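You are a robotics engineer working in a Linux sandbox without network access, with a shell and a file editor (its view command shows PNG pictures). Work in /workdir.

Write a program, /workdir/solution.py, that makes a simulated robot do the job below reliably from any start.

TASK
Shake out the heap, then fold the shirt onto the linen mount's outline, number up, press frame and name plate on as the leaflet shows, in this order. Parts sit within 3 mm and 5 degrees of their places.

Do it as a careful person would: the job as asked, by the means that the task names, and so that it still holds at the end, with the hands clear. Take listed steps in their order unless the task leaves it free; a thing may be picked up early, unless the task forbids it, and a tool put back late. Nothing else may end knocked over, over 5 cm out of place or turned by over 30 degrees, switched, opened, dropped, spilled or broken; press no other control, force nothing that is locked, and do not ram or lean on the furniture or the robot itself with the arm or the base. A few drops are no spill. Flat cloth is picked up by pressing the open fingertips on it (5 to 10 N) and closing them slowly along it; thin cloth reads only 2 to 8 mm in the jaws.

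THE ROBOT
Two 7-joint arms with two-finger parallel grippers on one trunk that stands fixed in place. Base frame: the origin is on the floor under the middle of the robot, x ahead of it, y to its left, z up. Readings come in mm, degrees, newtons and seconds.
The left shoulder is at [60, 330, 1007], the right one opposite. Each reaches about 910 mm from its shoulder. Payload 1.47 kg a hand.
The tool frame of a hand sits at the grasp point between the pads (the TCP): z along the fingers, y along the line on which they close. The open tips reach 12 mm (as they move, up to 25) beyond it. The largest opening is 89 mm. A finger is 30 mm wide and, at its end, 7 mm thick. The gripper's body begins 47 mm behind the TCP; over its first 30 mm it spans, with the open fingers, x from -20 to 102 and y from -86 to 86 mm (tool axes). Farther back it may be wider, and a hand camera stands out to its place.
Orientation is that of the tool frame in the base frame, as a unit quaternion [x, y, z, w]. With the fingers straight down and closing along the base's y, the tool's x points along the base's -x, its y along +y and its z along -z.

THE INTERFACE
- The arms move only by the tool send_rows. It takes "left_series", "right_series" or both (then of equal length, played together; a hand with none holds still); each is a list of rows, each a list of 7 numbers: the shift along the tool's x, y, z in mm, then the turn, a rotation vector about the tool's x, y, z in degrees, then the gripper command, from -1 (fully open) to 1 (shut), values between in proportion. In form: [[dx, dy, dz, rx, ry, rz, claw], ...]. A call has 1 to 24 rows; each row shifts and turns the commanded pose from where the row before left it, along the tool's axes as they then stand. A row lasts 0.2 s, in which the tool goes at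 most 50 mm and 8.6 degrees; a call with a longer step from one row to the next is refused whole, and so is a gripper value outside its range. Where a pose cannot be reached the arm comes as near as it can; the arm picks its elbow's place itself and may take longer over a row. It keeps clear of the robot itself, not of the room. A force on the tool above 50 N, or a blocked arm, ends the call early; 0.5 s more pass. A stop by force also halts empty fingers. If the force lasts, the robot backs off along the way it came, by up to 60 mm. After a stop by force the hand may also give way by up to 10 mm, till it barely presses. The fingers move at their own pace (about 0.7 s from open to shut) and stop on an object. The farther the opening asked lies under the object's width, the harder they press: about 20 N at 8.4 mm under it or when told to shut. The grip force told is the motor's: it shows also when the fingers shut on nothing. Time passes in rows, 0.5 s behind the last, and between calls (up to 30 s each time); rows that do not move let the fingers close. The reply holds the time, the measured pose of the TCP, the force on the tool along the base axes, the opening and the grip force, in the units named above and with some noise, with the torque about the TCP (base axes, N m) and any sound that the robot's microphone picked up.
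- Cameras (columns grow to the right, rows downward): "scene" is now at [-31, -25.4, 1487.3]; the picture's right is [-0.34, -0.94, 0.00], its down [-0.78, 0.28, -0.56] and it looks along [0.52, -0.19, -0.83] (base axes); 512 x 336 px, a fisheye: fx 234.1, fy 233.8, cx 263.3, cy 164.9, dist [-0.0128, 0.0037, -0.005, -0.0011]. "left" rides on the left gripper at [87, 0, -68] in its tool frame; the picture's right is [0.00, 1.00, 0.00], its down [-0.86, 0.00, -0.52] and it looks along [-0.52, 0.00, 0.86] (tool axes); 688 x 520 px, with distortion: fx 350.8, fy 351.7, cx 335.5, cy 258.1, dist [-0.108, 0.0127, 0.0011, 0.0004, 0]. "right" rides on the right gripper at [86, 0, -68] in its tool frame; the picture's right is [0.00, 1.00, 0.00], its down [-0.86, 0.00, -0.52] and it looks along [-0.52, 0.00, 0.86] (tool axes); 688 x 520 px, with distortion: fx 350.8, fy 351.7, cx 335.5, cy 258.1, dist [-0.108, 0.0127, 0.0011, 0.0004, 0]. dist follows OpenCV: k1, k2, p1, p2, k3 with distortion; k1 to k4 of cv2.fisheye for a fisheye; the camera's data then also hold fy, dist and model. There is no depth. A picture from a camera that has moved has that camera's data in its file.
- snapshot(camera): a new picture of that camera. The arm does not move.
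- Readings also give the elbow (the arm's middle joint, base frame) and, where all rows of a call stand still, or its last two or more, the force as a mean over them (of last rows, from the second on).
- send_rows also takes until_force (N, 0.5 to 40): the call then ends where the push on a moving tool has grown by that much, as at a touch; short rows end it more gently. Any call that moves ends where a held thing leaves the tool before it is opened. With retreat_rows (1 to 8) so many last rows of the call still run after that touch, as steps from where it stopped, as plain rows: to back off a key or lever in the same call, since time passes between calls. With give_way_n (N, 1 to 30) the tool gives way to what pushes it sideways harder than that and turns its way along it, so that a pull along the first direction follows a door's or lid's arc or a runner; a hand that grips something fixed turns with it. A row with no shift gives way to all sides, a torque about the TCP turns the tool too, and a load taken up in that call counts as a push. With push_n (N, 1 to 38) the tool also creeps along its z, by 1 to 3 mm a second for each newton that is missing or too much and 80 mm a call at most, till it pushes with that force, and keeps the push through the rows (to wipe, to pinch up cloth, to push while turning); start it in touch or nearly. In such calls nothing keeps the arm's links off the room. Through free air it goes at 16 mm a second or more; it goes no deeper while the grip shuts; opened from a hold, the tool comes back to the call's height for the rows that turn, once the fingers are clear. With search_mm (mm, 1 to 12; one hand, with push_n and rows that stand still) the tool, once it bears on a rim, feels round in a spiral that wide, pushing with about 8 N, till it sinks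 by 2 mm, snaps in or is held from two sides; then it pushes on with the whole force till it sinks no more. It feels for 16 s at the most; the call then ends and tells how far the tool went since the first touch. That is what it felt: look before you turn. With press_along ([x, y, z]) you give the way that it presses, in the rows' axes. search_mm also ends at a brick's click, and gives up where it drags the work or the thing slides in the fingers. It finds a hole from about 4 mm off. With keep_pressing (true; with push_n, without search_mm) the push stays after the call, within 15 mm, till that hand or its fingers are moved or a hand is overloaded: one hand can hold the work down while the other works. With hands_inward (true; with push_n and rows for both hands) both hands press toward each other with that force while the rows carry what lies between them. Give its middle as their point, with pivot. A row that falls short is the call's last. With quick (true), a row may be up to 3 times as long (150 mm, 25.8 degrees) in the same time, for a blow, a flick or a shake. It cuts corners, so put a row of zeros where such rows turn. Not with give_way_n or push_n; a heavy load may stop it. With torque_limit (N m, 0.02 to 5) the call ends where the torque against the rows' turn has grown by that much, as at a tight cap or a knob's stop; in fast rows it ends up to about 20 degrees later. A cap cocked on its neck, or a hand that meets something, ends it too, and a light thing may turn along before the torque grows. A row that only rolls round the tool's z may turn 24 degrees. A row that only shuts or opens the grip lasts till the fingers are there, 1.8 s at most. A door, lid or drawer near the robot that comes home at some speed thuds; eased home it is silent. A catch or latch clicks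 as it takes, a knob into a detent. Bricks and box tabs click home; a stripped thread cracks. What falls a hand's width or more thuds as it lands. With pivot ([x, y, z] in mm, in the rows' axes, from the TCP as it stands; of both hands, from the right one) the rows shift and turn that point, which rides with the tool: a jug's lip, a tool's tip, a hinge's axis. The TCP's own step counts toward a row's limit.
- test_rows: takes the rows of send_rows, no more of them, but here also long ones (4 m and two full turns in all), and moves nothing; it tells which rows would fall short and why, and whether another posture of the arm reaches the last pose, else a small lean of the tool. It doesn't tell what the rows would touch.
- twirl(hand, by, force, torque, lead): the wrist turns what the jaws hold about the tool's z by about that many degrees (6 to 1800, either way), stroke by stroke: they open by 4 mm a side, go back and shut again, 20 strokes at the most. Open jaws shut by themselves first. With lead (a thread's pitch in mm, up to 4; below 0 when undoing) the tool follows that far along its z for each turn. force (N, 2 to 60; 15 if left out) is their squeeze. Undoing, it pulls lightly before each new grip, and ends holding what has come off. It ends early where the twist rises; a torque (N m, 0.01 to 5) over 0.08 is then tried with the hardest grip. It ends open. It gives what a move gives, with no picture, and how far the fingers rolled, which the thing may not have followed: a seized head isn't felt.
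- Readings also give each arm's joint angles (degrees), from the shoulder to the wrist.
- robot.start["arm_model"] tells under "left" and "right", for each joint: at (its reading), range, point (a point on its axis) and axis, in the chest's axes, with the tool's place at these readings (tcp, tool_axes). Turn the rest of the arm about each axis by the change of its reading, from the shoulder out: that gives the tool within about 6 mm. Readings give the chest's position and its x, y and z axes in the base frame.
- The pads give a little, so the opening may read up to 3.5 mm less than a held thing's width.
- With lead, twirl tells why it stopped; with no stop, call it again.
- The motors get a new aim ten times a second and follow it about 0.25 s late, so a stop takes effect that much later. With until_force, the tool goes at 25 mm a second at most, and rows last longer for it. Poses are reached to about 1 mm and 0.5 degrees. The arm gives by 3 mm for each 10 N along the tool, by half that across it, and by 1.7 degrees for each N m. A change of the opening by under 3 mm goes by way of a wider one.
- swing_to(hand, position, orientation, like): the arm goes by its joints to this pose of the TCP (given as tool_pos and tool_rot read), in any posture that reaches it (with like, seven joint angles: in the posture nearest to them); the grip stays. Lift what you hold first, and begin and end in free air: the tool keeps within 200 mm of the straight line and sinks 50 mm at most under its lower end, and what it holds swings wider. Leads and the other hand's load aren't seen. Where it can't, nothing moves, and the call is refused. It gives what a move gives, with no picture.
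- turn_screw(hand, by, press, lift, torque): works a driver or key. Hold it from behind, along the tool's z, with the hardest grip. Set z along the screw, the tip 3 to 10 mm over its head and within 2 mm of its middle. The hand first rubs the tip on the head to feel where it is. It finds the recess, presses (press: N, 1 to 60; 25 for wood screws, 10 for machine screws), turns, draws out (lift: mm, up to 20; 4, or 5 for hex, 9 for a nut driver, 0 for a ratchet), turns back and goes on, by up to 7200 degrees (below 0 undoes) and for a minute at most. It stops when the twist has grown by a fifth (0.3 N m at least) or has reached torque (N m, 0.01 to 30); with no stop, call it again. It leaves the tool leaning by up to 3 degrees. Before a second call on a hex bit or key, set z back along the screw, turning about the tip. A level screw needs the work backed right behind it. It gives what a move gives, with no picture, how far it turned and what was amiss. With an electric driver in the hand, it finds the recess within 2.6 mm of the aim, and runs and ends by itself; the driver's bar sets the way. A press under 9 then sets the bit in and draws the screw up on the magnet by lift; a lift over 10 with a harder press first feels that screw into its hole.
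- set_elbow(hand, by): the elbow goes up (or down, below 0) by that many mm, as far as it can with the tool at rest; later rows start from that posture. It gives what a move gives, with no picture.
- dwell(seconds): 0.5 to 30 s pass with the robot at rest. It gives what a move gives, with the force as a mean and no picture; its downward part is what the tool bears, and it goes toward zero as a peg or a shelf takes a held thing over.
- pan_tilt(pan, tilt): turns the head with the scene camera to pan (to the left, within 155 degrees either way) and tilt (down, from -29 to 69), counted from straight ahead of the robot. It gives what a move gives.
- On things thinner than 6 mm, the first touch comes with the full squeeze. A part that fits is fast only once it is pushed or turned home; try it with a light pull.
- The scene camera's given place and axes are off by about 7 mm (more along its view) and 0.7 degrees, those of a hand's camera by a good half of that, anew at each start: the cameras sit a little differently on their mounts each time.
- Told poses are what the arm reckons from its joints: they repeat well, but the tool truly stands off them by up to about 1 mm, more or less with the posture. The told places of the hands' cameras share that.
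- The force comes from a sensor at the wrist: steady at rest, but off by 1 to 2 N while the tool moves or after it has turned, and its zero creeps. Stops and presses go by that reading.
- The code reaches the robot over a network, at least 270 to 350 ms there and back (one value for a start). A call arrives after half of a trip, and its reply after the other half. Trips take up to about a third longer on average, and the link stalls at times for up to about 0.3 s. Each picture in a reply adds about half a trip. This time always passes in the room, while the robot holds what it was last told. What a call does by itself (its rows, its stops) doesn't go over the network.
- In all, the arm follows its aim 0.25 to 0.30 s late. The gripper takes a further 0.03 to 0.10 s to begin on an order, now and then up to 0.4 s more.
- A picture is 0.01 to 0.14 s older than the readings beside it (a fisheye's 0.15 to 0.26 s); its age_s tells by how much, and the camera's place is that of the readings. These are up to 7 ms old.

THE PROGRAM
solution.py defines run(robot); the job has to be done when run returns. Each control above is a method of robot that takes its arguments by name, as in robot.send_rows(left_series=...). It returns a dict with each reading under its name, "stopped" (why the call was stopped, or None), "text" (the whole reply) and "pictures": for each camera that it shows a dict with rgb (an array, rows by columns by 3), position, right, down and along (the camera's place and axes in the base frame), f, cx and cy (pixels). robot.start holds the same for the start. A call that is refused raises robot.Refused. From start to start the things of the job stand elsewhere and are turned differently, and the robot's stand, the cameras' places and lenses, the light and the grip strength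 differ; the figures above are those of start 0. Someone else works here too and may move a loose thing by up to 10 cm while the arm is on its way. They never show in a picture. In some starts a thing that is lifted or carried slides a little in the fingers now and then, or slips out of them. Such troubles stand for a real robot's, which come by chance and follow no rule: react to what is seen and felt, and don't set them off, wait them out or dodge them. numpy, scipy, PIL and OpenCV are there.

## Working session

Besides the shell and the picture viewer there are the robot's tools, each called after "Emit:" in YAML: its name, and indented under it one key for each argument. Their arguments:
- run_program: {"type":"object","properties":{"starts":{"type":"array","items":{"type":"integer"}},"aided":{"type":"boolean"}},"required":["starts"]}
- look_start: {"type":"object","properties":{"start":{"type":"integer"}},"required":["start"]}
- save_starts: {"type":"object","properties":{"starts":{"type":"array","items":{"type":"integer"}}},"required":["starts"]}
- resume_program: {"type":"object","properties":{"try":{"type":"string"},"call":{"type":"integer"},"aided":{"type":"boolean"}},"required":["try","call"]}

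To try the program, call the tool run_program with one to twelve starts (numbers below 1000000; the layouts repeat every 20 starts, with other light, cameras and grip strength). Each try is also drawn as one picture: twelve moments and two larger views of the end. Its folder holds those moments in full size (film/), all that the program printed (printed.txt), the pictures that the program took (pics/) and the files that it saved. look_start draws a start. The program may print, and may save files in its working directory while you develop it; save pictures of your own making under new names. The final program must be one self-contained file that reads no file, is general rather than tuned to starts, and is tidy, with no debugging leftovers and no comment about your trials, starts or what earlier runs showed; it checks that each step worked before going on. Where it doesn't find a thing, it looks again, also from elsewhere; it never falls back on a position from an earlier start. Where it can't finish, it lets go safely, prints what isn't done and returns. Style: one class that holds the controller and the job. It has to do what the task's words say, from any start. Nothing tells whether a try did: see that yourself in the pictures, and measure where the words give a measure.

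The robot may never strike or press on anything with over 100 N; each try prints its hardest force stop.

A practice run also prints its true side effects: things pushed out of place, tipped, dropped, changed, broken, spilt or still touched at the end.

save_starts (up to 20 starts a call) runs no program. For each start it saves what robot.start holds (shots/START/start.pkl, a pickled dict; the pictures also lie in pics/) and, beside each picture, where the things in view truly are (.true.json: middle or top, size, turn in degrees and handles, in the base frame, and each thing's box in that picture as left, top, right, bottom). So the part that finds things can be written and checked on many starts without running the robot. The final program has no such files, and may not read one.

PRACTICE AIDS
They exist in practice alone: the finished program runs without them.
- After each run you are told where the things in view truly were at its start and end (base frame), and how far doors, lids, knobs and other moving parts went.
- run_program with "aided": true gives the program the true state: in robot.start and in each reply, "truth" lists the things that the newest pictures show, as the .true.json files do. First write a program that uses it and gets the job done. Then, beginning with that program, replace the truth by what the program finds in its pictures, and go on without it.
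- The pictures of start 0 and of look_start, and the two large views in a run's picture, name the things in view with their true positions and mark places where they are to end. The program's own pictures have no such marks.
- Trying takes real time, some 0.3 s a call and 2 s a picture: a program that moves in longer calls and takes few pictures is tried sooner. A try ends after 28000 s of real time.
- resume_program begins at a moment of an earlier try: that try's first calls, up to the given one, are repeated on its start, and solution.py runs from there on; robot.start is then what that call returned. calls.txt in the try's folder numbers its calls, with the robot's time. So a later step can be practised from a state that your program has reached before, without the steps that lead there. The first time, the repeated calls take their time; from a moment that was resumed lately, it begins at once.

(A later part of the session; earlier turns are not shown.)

```bash
cd /workdir; cat src/d_shirt.py
```

```text
    # ---- Handling cloth

    def trace(self, view, low, high, thickness=3.0):
        """The shirt as a picture shows it between two corners on the table."""
        points = grid(np.maximum(low, DESK[0]), np.minimum(high, DESK[1]), 2.0)
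        cloth, printed = cloth_masks(sample(view, at(points, self.ground(points) + thickness)), 2.0)
        return Cloth(border(cloth, points), points[cloth], points[printed]) if cloth.sum() > 400 else None

    def see_shirt(self, xy, height=520, thickness=3.0):
        """Looks down at the shirt, expected at xy, from above its middle."""
        self.park()
        for attempt in range(4):
            xy = np.clip(xy, (330, -550), (520, 450))
            view = self.look_down("left" if xy[1] > 0 else "right", xy, height)
            cloth = self.trace(view, xy - 450, xy + 450, thickness) or self.trace(self.look("scene"), *DESK)
            if cloth is None:
                xy = np.array([420, self.lane + 300 * (-1) ** attempt])
                continue
            middle = (cloth.edge.min(0) + cloth.edge.max(0)) / 2
            if cloth.edge[:, 0].max() > xy[0] + 0.44 * height:
                middle[0] = max(middle[0], xy[0] + 61)
            if attempt > 1 or np.all(np.abs(np.clip(middle, (330, -550), (520, 450)) - xy) < (60, 130)):
                return cloth
            xy = middle
        raise Mishap("the shirt is not found")

    def see_hanging(self, hands):
        """How far the shirt seems to hang below the hands, and the area of print that faces the robot."""
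        top = np.mean([self.tips(hand) for hand in hands], 0)
        plane = grid((top[1] - 200, self.table + 20), (top[1] + 200, top[2]), 3.0)
        cloth, printed = cloth_masks(sample(self.look("scene"), np.insert(plane, 0, top[0], axis=-1)), 3.0)
        if not cloth.any():
            raise Mishap("the shirt did not come up")
        return top[2] - plane[cloth][:, 1].min(), 9 * printed.sum()

    def hampered(self, spots):
        """Tells at which places the frame, the pad's steps or the table's ends are in a pinch's way."""
        return ((np.abs(beyond(self.frame, FRAME.size, spots)) < 15) | (np.abs(beyond(self.mount, PAD, spots) + 12) < 36)
                | (spots[..., 0] > DESK[1][0] - 45) | (spots[..., 0] < DESK[0][0] + 45))

    def pinch(self, spots, headings=None, gap=40.0, lean=0.0):
        """Presses the open fingertips on the cloth and closes them slowly; lean sets the wrists apart."""
        poses = {}
        for hand, spot in spots.items():
            floor = self.ground(spot + grid((-20, -20), (21, 21), 20)).max()
            pose = self.reach(hand, at(spot, floor + 6), (headings or {}).get(hand), (0, lean * SIDE[hand]), gap, level=True)
            poses[hand] = moved(pose, Z * FINGER / 2 * abs(np.sin(np.radians(pose.lean))))
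        self.plan({hand: moved(pose, 110 * Z) for hand, pose in poses.items()}, 90)
        self.plan({hand: moved(pose, 12 * Z) for hand, pose in poses.items()})
        for _ in range(2):
            self.move(poses)
            self.plan(poses, rows=2)
            self.plan(self.shifted(poses, gap=0.0), rows=4)
            self.move(self.shifted(poses), push_n=6)
            poses = {hand: pose._replace(gap=gap + 25) for hand, pose in poses.items() if not self.holds(hand)}
            if not poses:
                return
            self.plan(self.shifted(poses, 20 * Z))
            self.plan(self.shifted(poses, gap=gap + 25), rows=3)
        raise Mishap("the fingers closed on nothing")

    def pinch_pair(self, left, right, gap=40.0, lean=0.0):
        """Pinches two places, closing across the line between them."""
        spots, across = {"left": left, "right": right}, 90 + wrapped(heading_of(left - right) - 90)
        outward = {"left": across, "right": across - 180}
        headings = {hand: outward[hand] - 180 * SIDE[hand] * (outward[hand] * SIDE[hand] > 150) for hand in HANDS}
        self.plan(self.resting(HANDS), 100)
        self.pinch(spots, headings, gap, lean)
        self.grip_turn = {hand: self.aim[hand].heading - across for hand in HANDS}

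    def in_line(self, middle, height, span, across=90.0, lean=0.0):
        """Poses for both hands that hold an edge; across is the heading from the right hand to the left."""
        return {hand: self.reach(hand, at(middle + SIDE[hand] * span / 2 * toward(across), self.table + height),
                                 across + self.grip_turn[hand], (0, lean * SIDE[hand])) for hand in HANDS}

    def span(self):
        return np.linalg.norm(self.tips("left") - self.tips("right"))

    def shake(self, hands, rise):
        for by in (rise, -rise, rise, -rise):
            self.plan(self.shifted(hands, by * Z), 140)
        self.move(self.shifted(hands), rows=2)

    def lift_off(self, hands, rise):
        """Queues a move straight up that keeps the hands' angles as far as their reach allows."""
        poses = {}
        for hand in hands:
            along = axes_of(self.aim[hand])[:, 2]
            poses[hand] = self.reach(hand, self.tips(hand) + rise * Z, self.aim[hand].heading,
                                     np.degrees(np.arctan(along[:2] / along[2])))
        self.plan(poses, 55)

    def release(self, hands, away=(0.0, 0.0), brush=0.0):
        """Opens the fingers, giving way so that they do not push the cloth, brushes its ridge over and lifts them off."""
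        self.plan(self.shifted(hands, at(away, 0.0), gap=32.0), rows=2)
        self.plan(self.shifted(hands, at(brush * unit(away), 0.0)), 15)
        self.plan(self.shifted(hands, at(away, 25.0)), 15)
        self.lift_off(hands, 110)

    def put_cloth_down(self):
        """Lowers whatever cloth is held, lets go and takes the hands away."""
        self.halt()
        holding = [hand for hand in HANDS if self.holds(hand) and self.tips(hand)[2] > self.table + 130]
        with suppress(Mishap):
            if len(holding) == 1:
                self.plan(self.resting([OTHER[holding[0]]]), 90)
                self.plan({hand: self.reach(hand, at((430, self.lane), self.tips(hand)[2])) for hand in holding}, 60)
            self.move({hand: self.reach(hand, at(self.tips(hand), self.table + 120), self.aim[hand].heading) for hand in holding})
        with suppress(Mishap):
            self.release(HANDS)
            self.play()
        self.park()

    # ---- Shaking out

    def pick_tip(self, edge, distance):
        """The spot to pinch at the edge's farthest corner that the fingers can get at."""
        spots = edge + 16 * bends(edge, 30)[1]
        return spots[tip(edge, distance - 300 * self.hampered(spots))]

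    def dangle(self, hand):
        """Shakes the shirt in one hand, then trails it on the table; the other hand pinches its lowest corner."""
        side, other = SIDE[hand], OTHER[hand]
        under = np.array([430.0, side * max(side * self.lane - 150, -130)])
        self.lift_off([hand], 180)
        self.plan({hand: self.reach(hand, at(under, self.table + 600), tilt=(0, 45 * side))} | self.resting([other]), 80)
        self.shake([hand], -130)
        length = self.see_hanging([hand])[0] - 35
        end = under + (0, side * 300)
        self.plan({hand: self.reach(hand, at(under, self.table + length + 20), tilt=(0, 35 * side))}, 70)
        self.plan({hand: self.reach(hand, at(end, self.table + max(length - 230, 120)), tilt=(0, 15 * side))}, 55)
        self.plan({other: self.reach(other, at(under, self.table + 240), gap=89.0, level=True)}, 100)
        self.move(self.shifted([other]))
        cloth = self.trace(self.look(other), under - 260, under + 260)
        if cloth is None:
            raise Mishap("the shirt's lowest corner is not seen")
        self.pinch({other: self.pick_tip(cloth.edge, -side * cloth.edge[:, 1])})
        return length

    def untangle(self, cloth):
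        """Passes the shirt from hand to hand by its lowest corner, till both hold it at its full length."""
        spot = self.pick_tip(cloth.edge, np.linalg.norm(cloth.edge - cloth.points.mean(0), axis=1))
        hand = "left" if spot[1] > self.lane / 2 else "right"
        self.plan(self.resting([OTHER[hand]]), 100)
        self.pinch({hand: spot})
        for passes in range(5):
            if self.dangle(hand) > 425 - 15 * max(passes - 2, 0) or passes == 4:
                break
            self.plan(self.shifted([hand], gap=50.0), rows=2)
            self.plan(self.shifted([hand], (0, 60 * SIDE[hand], 50)) | self.shifted([OTHER[hand]], 60 * Z), 80)
            hand = OTHER[hand]
        self.grip_turn = {"left": 0.0, "right": -180.0}

    def stretch_and_lay(self):
        """Pulls the two held corners apart, shakes the shirt and draws it out on the table."""
        span = self.span()
        self.plan({hand: moved(self.aim[hand], Z * max(self.table + 150 - self.aim[hand].place[2], 0)) for hand in HANDS}, 60)
        self.plan(self.in_line((360, self.lane), 410, span, lean=20), 70)
        self.move(self.shifted(HANDS))
        self.move({hand: moved(self.aim[hand], SIDE[hand] * (540 - span) / 2 * Y) for hand in HANDS}, 10, until_force=3)
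        span = self.span() - 8
        self.plan(self.in_line((360, self.lane), 410, span, lean=20))
        self.shake(HANDS, 120)
        self.plan(self.in_line((250, self.lane), 360, span, lean=20), 60)
        self.plan(self.in_line((615, self.lane), 110, span), 60)
        self.plan(self.in_line((640, self.lane), 20, span - 20))
        self.release(HANDS)

    def far_corners(self, edge):
        """The corner that hung lowest and the held one farthest from it, if these lie far enough apart."""
        ends = [self.pick_tip(edge, side * edge[:, 1] + edge[:, 0] / 2) for side in (1, -1)]
        depth = (edge - ends[0]) @ toward(heading_of(ends[0] - ends[1]) + 90)
        apart = np.max([np.linalg.norm(edge - end, axis=1) for end in ends], 0)
        low = self.pick_tip(edge, apart - 1000 * (depth < 0.7 * depth.max()))
        far = max(ends, key=lambda end: np.linalg.norm(end - low))
        return [low, far] if depth.max() > 150 and np.linalg.norm(far - low) > 340 else None

    def hem_spots(self, edge):
        """The places to pinch at the hem's corners, if it shows."""
        hem = find_hem(edge)
        if hem is None:
            return None
        first, second = edge[list(hem)]
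        along = unit(second - first)
        inward = toward(heading_of(along) + 90)
        return [first + 18 * along + 14 * inward, second - 18 * along + 14 * inward]

    def hang_by_hem(self, left, right):
        """Lifts the shirt by its hem and shakes it; tells whether the number faces the robot."""
        self.pinch_pair(left, right)
        span = np.linalg.norm(left - right)
        self.plan(self.shifted(HANDS, 150 * Z), 60)
        self.plan(self.in_line((360, self.lane), 530, span, lean=10), 70)
        self.shake(HANDS, -100)
        return self.see_hanging(HANDS)[1] > 500

    def swap_hands(self):
        """Lays the hem down lengthwise, and gives the places where each hand takes the other's corner."""
        span, rim = self.span(), self.mount[1] - PAD[1] / 2
        self.plan(self.in_line((430, rim), 470, span, 45.0, 15), 70)
        self.plan(self.in_line((450, rim + 110), 380, span, 0.0, 20), 70)
        self.plan(self.in_line((450, rim - 170), 22, span, 0.0, 20), 60)
        self.release(HANDS, (0, -8))
        spots = self.hem_spots(self.see_shirt(np.array([450, rim - 50])).edge)
        if spots is None:
            raise Mishap("the hem is not seen")
        return sorted(spots, key=lambda spot: spot[0])

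    def turn_sleeves_back(self):
        """Trails the hanging shirt's back on the table, so that its sleeves do not curl under its front."""
        span = self.span()
        self.plan(self.in_line((540, self.lane), 440, span, lean=10), 60)
        self.plan(self.in_line((270, self.lane), 150, span), 55)
        self.plan(self.in_line((250, self.lane), 480, span, lean=10), 55)

    def lay_face_down(self):
        """Draws the hanging shirt out beside the mount, the collar toward the robot and a sleeve on the linen."""
        span, lane = self.span(), self.mount[1] - PAD[1] / 2 - 105
        self.plan(self.in_line((215, lane), 455, span, lean=10), 50)
        self.plan(self.shifted(HANDS), rows=2)
        self.plan(self.in_line((650, lane), 45, span), 60)
        self.plan(self.in_line((670, lane), 12, span), 20)
        self.release(HANDS, (8, 0), self.hem_brush)

    def flat_pose(self, cloth, shoulders):
        """The pose of the hem, if the shirt lies spread out face down with its shoulders at least that wide."""
        far = np.percentile(cloth.points[:, 0], 98)
        guess = (far + 8, cloth.points[cloth.points[:, 0] > far - 150, 1].mean(), 180.0)
        pose, width, stray = fit_body(cloth.edge, guess, HEM, 200)
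        length, collar = extent(cloth, pose)
        if abs(width - HEM) > 25 or stray > 12 or length < LENGTH - 55 or abs(collar) > 35 or abs(pose[2] - 180) > 15:
            return None
        pose[2] += np.degrees(collar / length)
        narrowest = min(side_edge(cloth, pose, side, [length - 65])[0] for side in (1, -1))
        return pose if len(cloth.print) < 100 and narrowest > shoulders else None

    def shake_out(self):
        """Brings the shirt from any state to lie flat; gives its outline and the pose of its hem."""
        where, done = np.array([440, self.lane]), []
        for _ in range(16):
            cloth = self.see_shirt(where)
            where, hem = np.array([480, self.lane + 40]), self.hem_spots(cloth.edge)
            pose = self.flat_pose(cloth, self.shoulders - 15 * done.count("hem"))
            if pose is not None and "hem" in done:
                return cloth, pose
            try:
                if hem and done[-3:] != ["hem"] * 3 and done[-2:] != ["hem", "mishap"]:
                    done.append("hem")
                    if self.hang_by_hem(*sorted(hem, key=lambda spot: -spot[1])):
                        self.hang_by_hem(*self.swap_hands())
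                    else:
                        self.turn_sleeves_back()
                    self.lay_face_down()
                    continue
                corners_apart = done[-1:] in (["untangle"], ["corners"]) and done[-2:] != ["corners"] * 2 and self.far_corners(cloth.edge)
                if corners_apart:
                    done.append("corners")
                    self.pinch_pair(*sorted(corners_apart, key=lambda spot: -spot[1]))
                else:
                    done.append("untangle")
                    self.untangle(cloth)
                self.stretch_and_lay()
            except Mishap:
                done.append("mishap")
                self.put_cloth_down()
        raise Mishap("the shirt does not come to lie flat")

    # ---- Folding

    def fold_over(self, targets, tilt, rest, arc):
        """Carries pinched edges over, sets them down and lets go; arc holds pairs of a share of the way and a rise."""
        starts = {hand: self.aim[hand] for hand in targets}
        ends = {hand: self.reach(hand, at(target, self.ground(target) + rest), starts[hand].heading, tilt[hand])
                for hand, target in targets.items()}
        for k in range(len(arc[min(targets)])):
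            self.plan({hand: moved(between(starts[hand], ends[hand], arc[hand][k][0]), arc[hand][k][1] * Z) for hand in targets}, 30)
        self.plan(ends, 20)
        way = np.mean([unit((ends[hand].place - starts[hand].place)[:2]) for hand in targets], 0)
        self.release(targets, 5 * way)

    def fold_side(self, cloth, pose, side):
        """Folds a sleeve and its side in; side is 1 for the one on the robot's left."""
        hand = "left" if side > 0 else "right"
        cross, length = OTHER[hand], extent(cloth, pose)[0]

        def spot(along, out):
            return placed(pose, (along, -side * out))

        along = {hand: 34.0, cross: length - 118}
        out = {h: side_edge(cloth, pose, side, [along[h]])[0] - 17 for h in HANDS}
        while out[cross] > 150 and beyond(self.frame, FRAME.size, spot(along[cross], out[cross])) < 82:
            out[cross] -= 3
        self.plan(self.resting(HANDS), 100)
        self.pinch({cross: spot(along[cross], out[cross])}, {cross: 0.0})
        climbed = self.ground(spot(along[cross], out[cross])) - self.table
        self.plan(self.shifted([cross], 15 * Z), 15)
        aside = at(spot(along[cross], min(out[cross] - 15, 160)), self.table + 50 + climbed / 2)
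        self.plan({cross: self.reach(cross, aside, self.aim[cross].heading, (0, -35 * side))}, 30)
        self.pinch({hand: spot(along[hand], out[hand])}, {hand: 0.0})
        out[cross] += climbed / 3
        self.fold_over({h: spot(along[h], FOLDED[1] + self.side_slack - out[h]) for h in HANDS},
                       {hand: (0, -10 * side), cross: (0, -25 * side)}, 15,
                       {hand: ((0.1, 18), (0.4, 32), (0.75, 22)), cross: ((0.2, 35), (0.45, 42), (0.8, 22))})

    def tuck_in(self, pose, side):
        """Draws a folded side farther in where it stands out."""
        for tucks in range(4):
            cloth = self.see_shirt(placed(pose, (LENGTH / 2, 0)), thickness=7)
            places = np.arange(15, extent(cloth, pose)[0] - 20, 10)
            edge = side_edge(cloth, pose, side, places)
            self.note("edge", edge.round().astype(int).tolist())
            excess = edge.max() - FOLDED[1] / 2
            if excess < 10 or tucks == 3:
                break
            hand = "left" if placed(pose, (0, 0))[1] + 200 * side > 0 else "right"
            along = np.clip(np.average(places, weights=np.maximum(edge - edge.max() + 6, 0) * (np.abs(places - places[edge.argmax()]) < 60)), 25, places[-1] - 15)
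            start = edge.max() - 28
            self.plan(self.resting(HANDS), 100)
            self.pinch({hand: placed(pose, (along, -side * start))}, {hand: 0.0}, gap=30.0)
            self.fold_over({hand: placed(pose, (along, -side * (start - 1.6 * excess)))}, {hand: (0, 0)}, 15, {hand: ((0.3, 12), (0.7, 12))})
        self.require(excess < 14 and np.percentile(edge, 30) > FOLDED[1] / 2 - 16, "a side is not folded straight")
        return cloth

    def fold_hem(self, cloth, pose):
        """Folds the hem up to the collar."""
        length = extent(cloth, pose)[0]
        start = local(pose, cloth.edge)[:, 0].clip(-40, 40)
        start = np.percentile(start[start < 40], 35) + 14
        out = {hand: SIDE[hand] * (side_edge(cloth, pose, SIDE[hand], [start + 15])[0] - 26) for hand in HANDS}
        self.pinch_pair(*(placed(pose, (start, -out[hand])) for hand in HANDS), lean=12)
        end = 2 * (length - FOLDED[0]) - start + self.hem_slack
        self.fold_over({hand: placed(pose, (end, -out[hand])) for hand in HANDS}, {hand: (0, 12 * SIDE[hand]) for hand in HANDS}, 24,
                       dict.fromkeys(HANDS, ((0.12, 75), (0.4, 135), (0.65, 128), (0.9, 62))))

    def see_packet(self, xy, heading):
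        """The folded shirt's outline, the pose of its fold with x toward the collar, its length and its width."""
        cloth = self.see_shirt(xy, 420, thickness=12)
        along = cloth.edge @ toward(heading)
        middle = (cloth.edge.min(0) + cloth.edge.max(0)) / 2
        guess = middle + toward(heading) * (np.percentile(along, 8) - middle @ toward(heading))
        pose, width, _ = fit_body(cloth.edge, (*guess, heading), FOLDED[1], 170)
        return cloth, pose, extent(cloth, pose)[0], width

    def lay_on_mount(self, fold, length, width, target):
        """Lifts the folded shirt by its fold and draws it onto the mount, collar first, so that the number comes up."""
        span, hang, side = width - 54, length - 25, np.sign(toward(fold[2])[0])
        self.pinch_pair(*(placed(fold, (self.fold_inset, side * SIDE[hand] * span / 2)) for hand in HANDS), gap=self.fold_gap, lean=12)
        floor, across = self.ground(fold[:2]) - self.table, 90 + wrapped(fold[2], 180)
        for along, rise in ((0.15, 0.35), (0.5, 0.78), (0.85, 1.05)):
            self.plan(self.in_line(placed(fold, (self.fold_inset + along * hang, 0)), floor + rise * hang, span, across, 12), 35)
        self.plan(self.in_line(placed(fold, (length - 20, 0)), LINEN_TOP + hang + 45, span, across, 12), 35)
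        across, touch = 90 + target[2], length / 2 + 15
        self.plan(self.in_line(placed(target, (touch, 0)), LINEN_TOP + hang + 45, span, across, 12), 35)
        self.move(self.shifted(HANDS), rows=3)
        self.film("hang")
        for along, rise in ((0.03, 1.05), (0.2, 0.85), (0.6, 0.5), (0.92, 0.17)):
            self.plan(self.in_line(placed(target, (touch - along * hang, 0)), LINEN_TOP + rise * hang, span, across, 12), 30)
        self.plan(self.in_line(placed(target, (20 - length / 2, 0)), LINEN_TOP + 12, span, across, 12), 15)
        self.release(HANDS, -5 * toward(target[2]), self.fold_brush)

    def require(self, fact, complaint):
        if not fact:
            raise Mishap(complaint)

    def mount_shirt(self):
        """Shakes the shirt out, folds it as the leaflet shows and lays it within the mount's outline."""
        cloth, pose = self.shake_out()
        for side in (-1, 1):
            self.fold_side(cloth, pose, side)
            cloth = self.tuck_in(pose, side)
        self.fold_hem(cloth, pose)
        cloth, fold, length, width = self.see_packet(placed(pose, (0.75 * LENGTH, 0)), pose[2])
        self.require(abs(length - FOLDED[0]) < 22 and abs(width - FOLDED[1]) < 22, "the folded shirt has not the outline's size")
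        target = self.mount.copy()
        for _ in range(3):
            self.lay_on_mount(fold, length, width, target)
            cloth, fold, length, width = self.see_packet(self.mount[:2], self.mount[2])
            self.require(abs(length - FOLDED[0]) < 22 and abs(width - FOLDED[1]) < 22 and len(cloth.print) > 150, "the fold came apart")
            q = local(self.mount, cloth.edge)
            off = np.array([*(q.min(0) + q.max(0)) / 2, fold[2] - self.mount[2]])
            self.note("off", off.round(1), "size", np.ptp(q, axis=0).round(), "out", beyond(self.mount, FOLDED, cloth.edge).max().round(1))
            if beyond(self.mount, FOLDED, cloth.edge).max() < 12 and np.all(np.abs(off) < (12, 12, 5)):
                return
            target = target - 0.7 * off
        raise Mishap("the shirt does not lie within the outline")
```

```bash
cd /workdir; cat src/e_frame.py; cat dev/hooks.py dev/t2.py dev/t3.py dev/build.sh
```

```text
    # ---- The frame

    def set_down(self):
        """Lowers a rigid thing that is still held till it stands, and takes the hands away."""
        self.halt()
        holding = [hand for hand in HANDS if self.holds(hand)]
        with suppress(Mishap):
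            if holding:
                self.move(self.shifted(holding, -130 * Z), 6, until_force=5)
        with suppress(Mishap):
            self.open_up(HANDS)
            self.play()
        self.park()

    def open_up(self, hands):
        self.plan(self.shifted(hands, gap=45.0), rows=3)
        self.plan({hand: moved(self.aim[hand], Z * max(self.table + 230 - self.aim[hand].place[2], 0)) for hand in hands}, 35)

    def find_frame(self):
        """Looks for the frame where it was last, then all along its way."""
        way = [(400, self.mount[1] - away) for away in range(0, 900, 175)]
        self.frame, self.rim = self.locate(FRAME, self.rim, [self.frame, *sorted(way, key=lambda xy: abs(xy[1] - self.frame[1]))])

    def on_rails(self, rails, pose, heights, gap=0.0):
        """Poses astride the frame's side rails, at the given places in its plane, for a pose of the frame."""
        return {hand: Pose(at(placed(pose, spot), heights[hand]), pose[2], 0.0, 0.0, gap) for hand, spot in rails.items()}

    def grip_rails(self, rails):
        """Feels down to the glass with each hand and grips; gives the hands' heights."""
        glass = self.table + self.rim - GLASS + TIP
        over = self.on_rails(rails, self.frame, dict.fromkeys(rails, glass), 45.0)
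        self.plan(self.resting(HANDS) | {hand: moved(pose, 90 * Z) for hand, pose in over.items()}, 90)
        self.move({hand: moved(pose, 22 * Z) for hand, pose in over.items()}, 25)
        heights = {}
        for hand, pose in over.items():
            if not self.move({hand: moved(pose, -14 * Z)}, 3, until_force=3):
                raise Mishap("the frame is not where it was seen")
            heights[hand] = self.aim[hand].place[2] + 0.5
            self.move(self.on_rails({hand: rails[hand]}, self.frame, heights, 45.0))
        self.plan(self.shifted(rails, gap=0.0), rows=3)
        self.move(self.shifted(rails), rows=3)
        if not all(self.holds(hand, RAIL - 6) and not self.holds(hand, RAIL + 5) for hand in rails):
            raise Mishap("the fingers missed the frame's rail")
        return heights

    def draw_frame(self):
        """Slides the frame off its board into the lane, where both hands reach it."""
        rails = {"right": (0.0, (FRAME.size[1] - RAIL) / 2)}
        self.grip_rails(rails)
        way = toward(self.frame[2] + 90) * (self.mount[1] - 360 - self.frame[1]) / toward(self.frame[2] + 90)[1]
        self.plan(self.shifted(rails, 6 * Z), 3)
        self.move(self.shifted(rails, at(way, 0.0)), 15)
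        self.frame, self.rim = self.frame + (*way, 0.0), FRAME_HEIGHT
        self.move(self.shifted(rails, -25 * Z), 3, until_force=5)
        self.open_up(rails)

    def seat_frame(self, rails, home):
        """Lowers the held frame over the linen, feels for the fit and presses it home; home are the hands' heights then."""
        def lacking():
            return max(self.aim[hand].place[2] - home[hand] for hand in HANDS)

        self.clicked = False
        self.move(self.on_rails(rails, self.mount, {hand: home[hand] + 20 for hand in HANDS}), 12)
        self.frame, self.rim = self.mount.copy(), SEAT_TOP + FRAME_HEIGHT
        self.move(self.on_rails(rails, self.mount, {hand: home[hand] - 2 for hand in HANDS}), 2, until_force=6)
        if lacking() > 13:
            raise Mishap("the frame stands on something")
        spiral = ((0, 0), (1, 0), (1, 1), (0, 1), (-1, 1), (-1, 0), (-1, -1), (0, -1), (1, -1), (2, -0.5), (2, 0.5), (0, 0.5), (-2, 0.5), (-2, -0.5))
        for step in spiral:
            if self.clicked or lacking() < 4.5:
                break
            heights = {hand: self.aim[hand].place[2] for hand in HANDS}
            self.move(self.on_rails(rails, self.mount + (*np.multiply(step, 2.6), 0), heights), rows=3, push_n=4)
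        for force in (12, 22):
            if self.clicked or lacking() > 6:
                break
            self.move(self.shifted(HANDS), rows=5, push_n=force)
        if not self.clicked and lacking() > 1:
            raise Mishap("the frame does not click home")

    def fit_frame(self):
        """Carries the frame over the mount with both hands and presses it on."""
        self.find_frame()
        if self.frame[1] < self.mount[1] - 420:
            self.draw_frame()
            self.find_frame()
        rails = {hand: SIDE[hand] * np.array([-60.0, (FRAME.size[1] - RAIL) / 2]) for hand in HANDS}
        heights = self.grip_rails(rails)
        home = dict.fromkeys(HANDS, self.table + SEAT_TOP + FRAME_HEIGHT - GLASS + TIP + 0.5)
        clear = {hand: home[hand] + LINEN_TOP - SEAT_TOP + 55 for hand in HANDS}
        self.plan(self.on_rails(rails, self.frame, {hand: heights[hand] + 8 for hand in HANDS}), 4)
        self.plan(self.on_rails(rails, self.frame + 0.15 * (self.mount - self.frame), clear), 18)
        self.move(self.on_rails(rails, self.mount, clear), 25)
        if not all(self.holds(hand, RAIL - 6) for hand in HANDS):
            raise Mishap("the frame slipped")
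        self.seat_frame(rails, home)
        self.open_up(HANDS)
        self.find_frame()
        if np.linalg.norm(self.frame[:2] - self.mount[:2]) > 4:
            raise Mishap("the frame does not sit on the mount")

    # ---- The name plate

    def find_plate(self):
        """Looks for the plate where it was last, then all along its way; sets its pose and gives what it lies on."""
        way = [(280, self.mount[1] - away) for away in range(0, 900, 140)]
        for xy in [self.plate[:2], *sorted(way, key=lambda xy: abs(xy[1] - self.plate[1]))]:
            hand = "left" if xy[1] > 0 else "right"
            floor = max(self.ground(np.array(xy)) - self.table, BOARD_TOP)
            view = self.look_down(hand, xy, floor + 300, heading_of(np.subtract(xy, SHOULDER[hand][:2])) + 130 * SIDE[hand])
            pose, contrast = find_band(view, PLATE, self.table + floor + PLATE_HEIGHT, xy, 130)
            if contrast > PLATE.contrast:
                self.plate = pose
                return max(self.ground(pose[:2]), self.table + BOARD_TOP)
        raise Mishap("the name plate is not found")

    def astride(self, hand, plate, height, gap=0.0):
        """A leaning pose with the fingers' lower corners at that height beside a plate; the camera looks straight down."""
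        return Pose(at(plate, height + 28.7), plate[2] - 90.0 * SIDE[hand], -30.0, 0.0, gap)

    def see_plate(self, hand, z, radius):
        """The pose of the plate in or under the fingers."""
        found = find_rectangle(self.look(hand), PLATE, z, self.aim[hand].place, radius)
        if found is None:
            raise Mishap("the name plate is not under the fingers")
        return found[0]

    def pick_plate(self, hand, floor):
        self.plan(self.resting(HANDS) | {hand: self.astride(hand, self.plate, floor + 150, 44.0)}, 90)
        self.plan({hand: self.astride(hand, self.plate, floor + 60, 44.0)})
        self.move(self.shifted([hand]), rows=2)
        self.plate = self.see_plate(hand, floor + PLATE_HEIGHT, 25)
        self.move({hand: self.astride(hand, self.plate, floor + 20, 36.0)}, 12)
        if not self.move({hand: self.astride(hand, self.plate, floor - 18, 36.0)}, 3, until_force=2.5):
            raise Mishap("nothing is felt under the name plate")
        self.plan(self.shifted([hand], 3.5 * Z))
        self.plan(self.shifted([hand], gap=0.0), rows=3)
        self.move(self.shifted([hand]), rows=3)
        if not self.holds(hand, 8):
            raise Mishap("the fingers missed the name plate")

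    def seat_plate(self, hand, seat):
        """Feels the held plate's pins into their holes in the near rail."""
        rim = self.table + self.rim
        for _ in range(3):
            self.plan({hand: self.astride(hand, seat, rim + 18)}, 15)
            self.move(self.shifted([hand]), rows=2)
            held = self.see_plate(hand, rim + 18 + PLATE_HEIGHT - 3.5, 20)
            self.plan({hand: self.astride(hand, 2 * seat - held, rim + 6)}, 5)
            self.move(self.shifted([hand]), rows=2)
            self.move(self.shifted([hand]), rows=3, push_n=12, search_mm=5, press_along=(-axes_of(self.aim[hand])[2]).tolist())
            if self.clicked or self.aim[hand].place[2] < self.astride(hand, seat, rim + 1).place[2]:
                return
            self.plan(self.shifted([hand], 10 * Z), 5)
        self.move({hand: self.astride(hand, seat + (60, 0, 0), rim + 18)}, 15)
        raise Mishap("the name plate's pins do not find their holes")

    def fit_plate(self):
        """Carries the name plate to the frame's near rail and presses it on."""
        self.rim = SEAT_TOP + FRAME_HEIGHT
        rim = self.table + self.rim
        seat = np.array([*placed(self.frame, ((RAIL - FRAME.size[0] - 1) / 2, 0)), self.frame[2]])
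        floor = self.find_plate()
        hand = "left" if self.plate[1] > 150 or -390 < self.plate[1] < -100 else "right"
        self.clicked = False
        self.pick_plate(hand, floor)
        self.plan(self.shifted([hand], 16 * Z), 6)
        if self.plate[1] < seat[1] - 270:
            self.plan({hand: self.astride(hand, seat + (50, -260, 0), floor + 20)}, 30)
            self.plan({hand: self.astride(hand, seat + (50, -200, 0), rim + 20)}, 30)
        else:
            self.plan({hand: self.astride(hand, self.plate, rim + 20)}, 15)
        self.move({hand: self.astride(hand, seat + (50, 0, 0), rim + 20)}, 30)
        self.plate = seat
        self.seat_plate(hand, seat)
        self.plan(self.shifted([hand], gap=30.0), rows=3)
        self.plan(self.shifted([hand], 16 * Z), 8)
        self.move(self.shifted([hand], gap=0.0), rows=4)
        for force in (15, 28):
            if not self.clicked:
                self.move(self.shifted([hand], -18 * Z), 2, until_force=force)
                self.move(self.shifted([hand], 8 * Z))
        self.plan(self.shifted([hand], 45 * Z, gap=60.0), 15)
        self.move(self.shifted([hand]), rows=2)
        off = self.see_plate(hand, rim + 6, 20) - seat
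        if not self.clicked or np.hypot(*off[:2]) > 4 or abs(off[2]) > 4:
            raise Mishap("the name plate does not click home")
        self.open_up([hand])
        self.park()

    # ---- The job

    def persist(self, step, recover, tries):
        """Tries a step till it works; gives the last mishap if it never does."""
        for _ in range(tries):
            try:
                return step()
            except Mishap as mishap:
                last = mishap
                recover()
        return last

    def run(self):
        steps = [("finding the mount and the frame", self.survey, self.halt, 4),
                 ("folding the shirt onto the mount", self.mount_shirt, self.put_cloth_down, 8),
                 ("pressing the frame on", self.fit_frame, self.set_down, 8),
                 ("pressing the name plate on", self.fit_plate, self.set_down, 8)]
        for k, (_, step, recover, tries) in enumerate(steps):
            mishap = self.persist(step, recover, tries)
            if mishap:
                print(f"Not done: {'; '.join(left[0] for left in steps[k:])} ({mishap}).")
                return
        print("The shirt is framed and the name plate is on.")


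# ======== development hooks ========
import os, re, time, pickle, traceback
class Dev(ShirtFramer):
    CAP = 1e9
    hem_brush, fold_brush, fold_inset, fold_gap, side_slack, hem_slack, shoulders = 0, 0, 14, 40.0, 4, 0, 150
    def __init__(self, robot):
        super().__init__(robot)
        m = re.search(r"start(\d+)", os.getcwd())
        self.sid = int(m.group(1)) if m else -1
        self.logf, self.t0, self.k, self.stack, self.truth = open("log.txt", "a"), time.time(), 0, [], {}
        for name in dir(ShirtFramer):
            if name[0] != "_" and name not in QUIET and callable(getattr(ShirtFramer, name)):
                setattr(self, name, self.traced(name, getattr(self, name)))
    def note(self, *a): print(*a, file=self.logf, flush=True)
    def brief(self, v):
        if isinstance(v, Cloth): return f"Cloth(A={len(v.points)*4/100:.0f},print={len(v.print)*4})"
        if isinstance(v, np.ndarray): return str(np.round(v, 1).tolist()) if v.size < 13 else f"arr{v.shape}"
        if isinstance(v, dict): return "view" if "rgb" in v else "{" + ",".join(f"{k}:{self.brief(x)}" for k, x in v.items()) + "}"
        if isinstance(v, (list, tuple)): return "(" + ",".join(map(self.brief, v)) + ")"
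        if isinstance(v, float): return f"{v:.1f}"
        return getattr(v, "__name__", None) or str(v)
    def traced(self, name, f):
        def g(*a, **kw):
            self.note(" " * len(self.stack) + f"> {name}{self.brief(a)} {self.brief(kw) if kw else ''}"); self.stack.append(name)
            try: r = f(*a, **kw)
            except Mishap as e:
                self.note(" " * len(self.stack) + f"! {name}: {e}"); raise
            finally: self.stack.pop()
            if r is not None: self.note(" " * len(self.stack) + f"< {name} = {self.brief(r)}")
            return r
        return g
    def keep(self, r):
        for t in r.get("truth") or []: self.truth[t["name"]] = t
    def call(self, control, **kw):
        if time.time() - self.t0 > self.CAP:
            self.note("TIME CAP"); raise SystemExit
        super().call(control, **kw); self.k += 1
        r = self.reading; self.keep(r)
        opts = {k: v for k, v in kw.items() if "series" not in k and k not in ("orientation", "like")}
        n = max([len(v) for k, v in kw.items() if "series" in k] + [0])
        s = f"      #{self.k} {control} {n} {self.brief(opts)} t={r['clock']} real={time.time()-self.t0:.0f}"
        for h in HANDS:
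            if h + "_series" in kw:
                p = np.array(r[h + "_tool_pos"]); a = self.aim[h]
                s += f"\n         {h[0]} {np.round(p).astype(int).tolist()} h{a.heading:.0f} l{a.lean:.0f} r{a.roll:.0f} e{np.round(p - self.sent[h][0],1).tolist()} F{r[h+'_force']} g{r[h+'_finger_gap']}/{r[h+'_finger_force']:.0f} q{np.round(r[h+'_joint angles']).astype(int).tolist()} el{np.round(r[h+'_elbow']).astype(int).tolist()}"
        extra = [l for l in r["text"].split("\n") if not re.match(r"(clock|left_|right_|chest|head|left joints|right joints)", l)]
        if extra: s += "\n         TEXT " + " | ".join(extra)[:400]
        self.note(s)
    def look(self, camera):
        snap = self.robot.snapshot
        class Tap:
            def snapshot(_, camera):
                self.shot = snap(camera=camera); return self.shot
        robot, self.robot = self.robot, Tap()
        try: view = super().look(camera)
        finally: self.robot = robot
        self.k += 1; self.keep(self.shot)
        tag = "-".join([s for s in self.stack if s not in ("run", "look_down", "see_shirt", "see_hanging", "locate")][-1:])
        name = f"p{self.k:03d}_{tag}_{camera[0]}"
        cv2.imwrite(name + ".png", np.asarray(self.shot["pictures"][camera]["rgb"])[:, :, ::-1])
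        pickle.dump(dict(view={k: v for k, v in view.items() if k != "rgb"}, truth=self.shot.get("truth"), aim={h: tuple(p) for h, p in self.aim.items()},
                         mount=self.mount, frame=self.frame, rim=self.rim, lane=self.lane, table=self.table, offset=self.offset), open(name + ".pkl", "wb"))
        t = [t for t in self.shot.get("truth") or [] if t["name"] == "blue team shirt"]
        self.note("      pic", name, *([np.array(t[0]["own_corners"] + [t[0]["neck"]]).astype(int).tolist(), {k: v for k, v in t[0].items() if k not in ("name", "centre", "corners", "own_corners", "neck", "box")}] if t else []))
        for t in self.shot.get("truth") or []:
            if t["name"] in ("glazed box frame", "name plate", "box frame board", "linen mount") and {"fit_frame", "fit_plate"} & set(self.stack):
                self.note("        true", t["name"], t["centre"], t["yaw"] + 90, t["tilt"], t["foot_top_z"])
        return view
    def film(self, tag):
        self.stack.append(tag); self.look("scene"); self.stack.pop()
QUIET = "hampered lift_off on_rails astride halt persist pick_tip call measured holds plan row play move take_up_pose shifted ground reach tips resting look look_down in_line span trace shake release note require".split()
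def run(robot):
    job = Trial(robot)
    try: job.run()
    except SystemExit: pass
    except Exception:
        job.note(traceback.format_exc()); print("CRASH")
class Trial(Dev):
    def require(self, fact, complaint):
        if not fact: self.note("REQUIRE FAILED", complaint)
    def run(self):
        self.survey(); self.mount_shirt()
POLY = np.array([(0,-152),(240,-152),(235,-205),(315,-238),(385,-150),(420,-55),(405,0),(420,55),(385,150),(315,238),(235,205),(240,152),(0,152)], float)
class Trial(Dev):
    air = False
    AIR = True
    def move(self, goals, speed=45.0, rows=1, **options):
        if self.air: options = {}
        return super().move(goals, speed, rows, **options)
    def holds(self, hand, least=1.2): return self.air or super().holds(hand, least)
    def fake(self, pose, poly):
        e = np.vstack([np.linspace(a, b, int(np.linalg.norm(b - a) / 2) + 1) for a, b in zip(poly, np.roll(poly, -1, 0))])
        return Cloth(placed(pose, e), placed(pose, e), np.zeros((0, 2)))
    def see_hanging(self, hands): return 450, 0
    def film(self, tag): pass
    def air_test(self):
        self.air = True; self.table += 100; self.park()
        rim = self.mount[1] - 136
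        def tryit(f, *a):
            try: f(*a); self.park()
            except Mishap as e: self.note("AIR FAIL", f.__name__, e); print("AIR FAIL", f.__name__, e); self.put_cloth_down()
        def swap():
            self.hang_by_hem(np.array([600, self.lane + 135]), np.array([600, self.lane - 135]))
            self.see_shirt = lambda *a, **k: (self.park(), Cloth(None, None, None))[1]
            self.hem_spots = lambda e: [np.array([315, rim - 160]), np.array([585, rim - 160])]
            self.hang_by_hem(*self.swap_hands()); self.turn_sleeves_back(); self.lay_face_down()
        tryit(swap)
        pose = np.array([665, rim - 105, 180.0]); cloth = self.fake(pose, POLY)
        for side in (-1, 1): tryit(self.fold_side, cloth, pose, side)
        tryit(self.fold_hem, self.fake(pose, np.clip(POLY, -90, (500, 90))), pose)
        tryit(self.lay_on_mount, np.array([465, rim - 105, 180.0]), 220, 180, self.mount.copy())
        tryit(self.lay_on_mount, self.mount - (110, 0, 0), 220, 180, self.mount.copy())
        del self.see_shirt
        self.air = False; self.table -= 100
    def run(self):
        self.note(self.persist(self.survey, self.halt, 3))
        if self.AIR and self.sid in (0, 2, 5, 7, 9, 16): self.air_test()
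        for _ in range(3):
            try:
                cloth = self.see_shirt(np.array([440, self.lane]))
                self.park(); spot = cloth.points.mean(0)
                self.move({"left": self.reach("left", at(spot, self.table + 130), gap=60.0, level=True)}, 90)
                self.move(self.shifted(["left"], -100 * Z), 20)
                self.plan(self.shifted(["left"], gap=0.0), rows=4)
                self.lift_off(["left"], 330)
                self.plan({"left": self.reach("left", at((660, self.mount[1] + 10), self.table + 380))}, 70)
                self.plan(self.shifted(["left"]), rows=2)
                self.plan({"left": self.reach("left", at((690, self.mount[1] + 10), self.table + 60))}, 70)
                self.release(["left"]); self.park()
                break
            except Mishap: self.put_cloth_down()
        for step in (self.fit_frame, self.fit_plate):
            m = self.persist(step, self.set_down, 4)
            print(step.__name__, m); self.note("RESULT", m)
            if m: break
#!/bin/sh
# usage: build.sh trialfile
cd /workdir; cat src/[a-y]_*.py dev/hooks.py "$1" > solution.py; python3 -m py_compile solution.py && wc -l solution.py
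```

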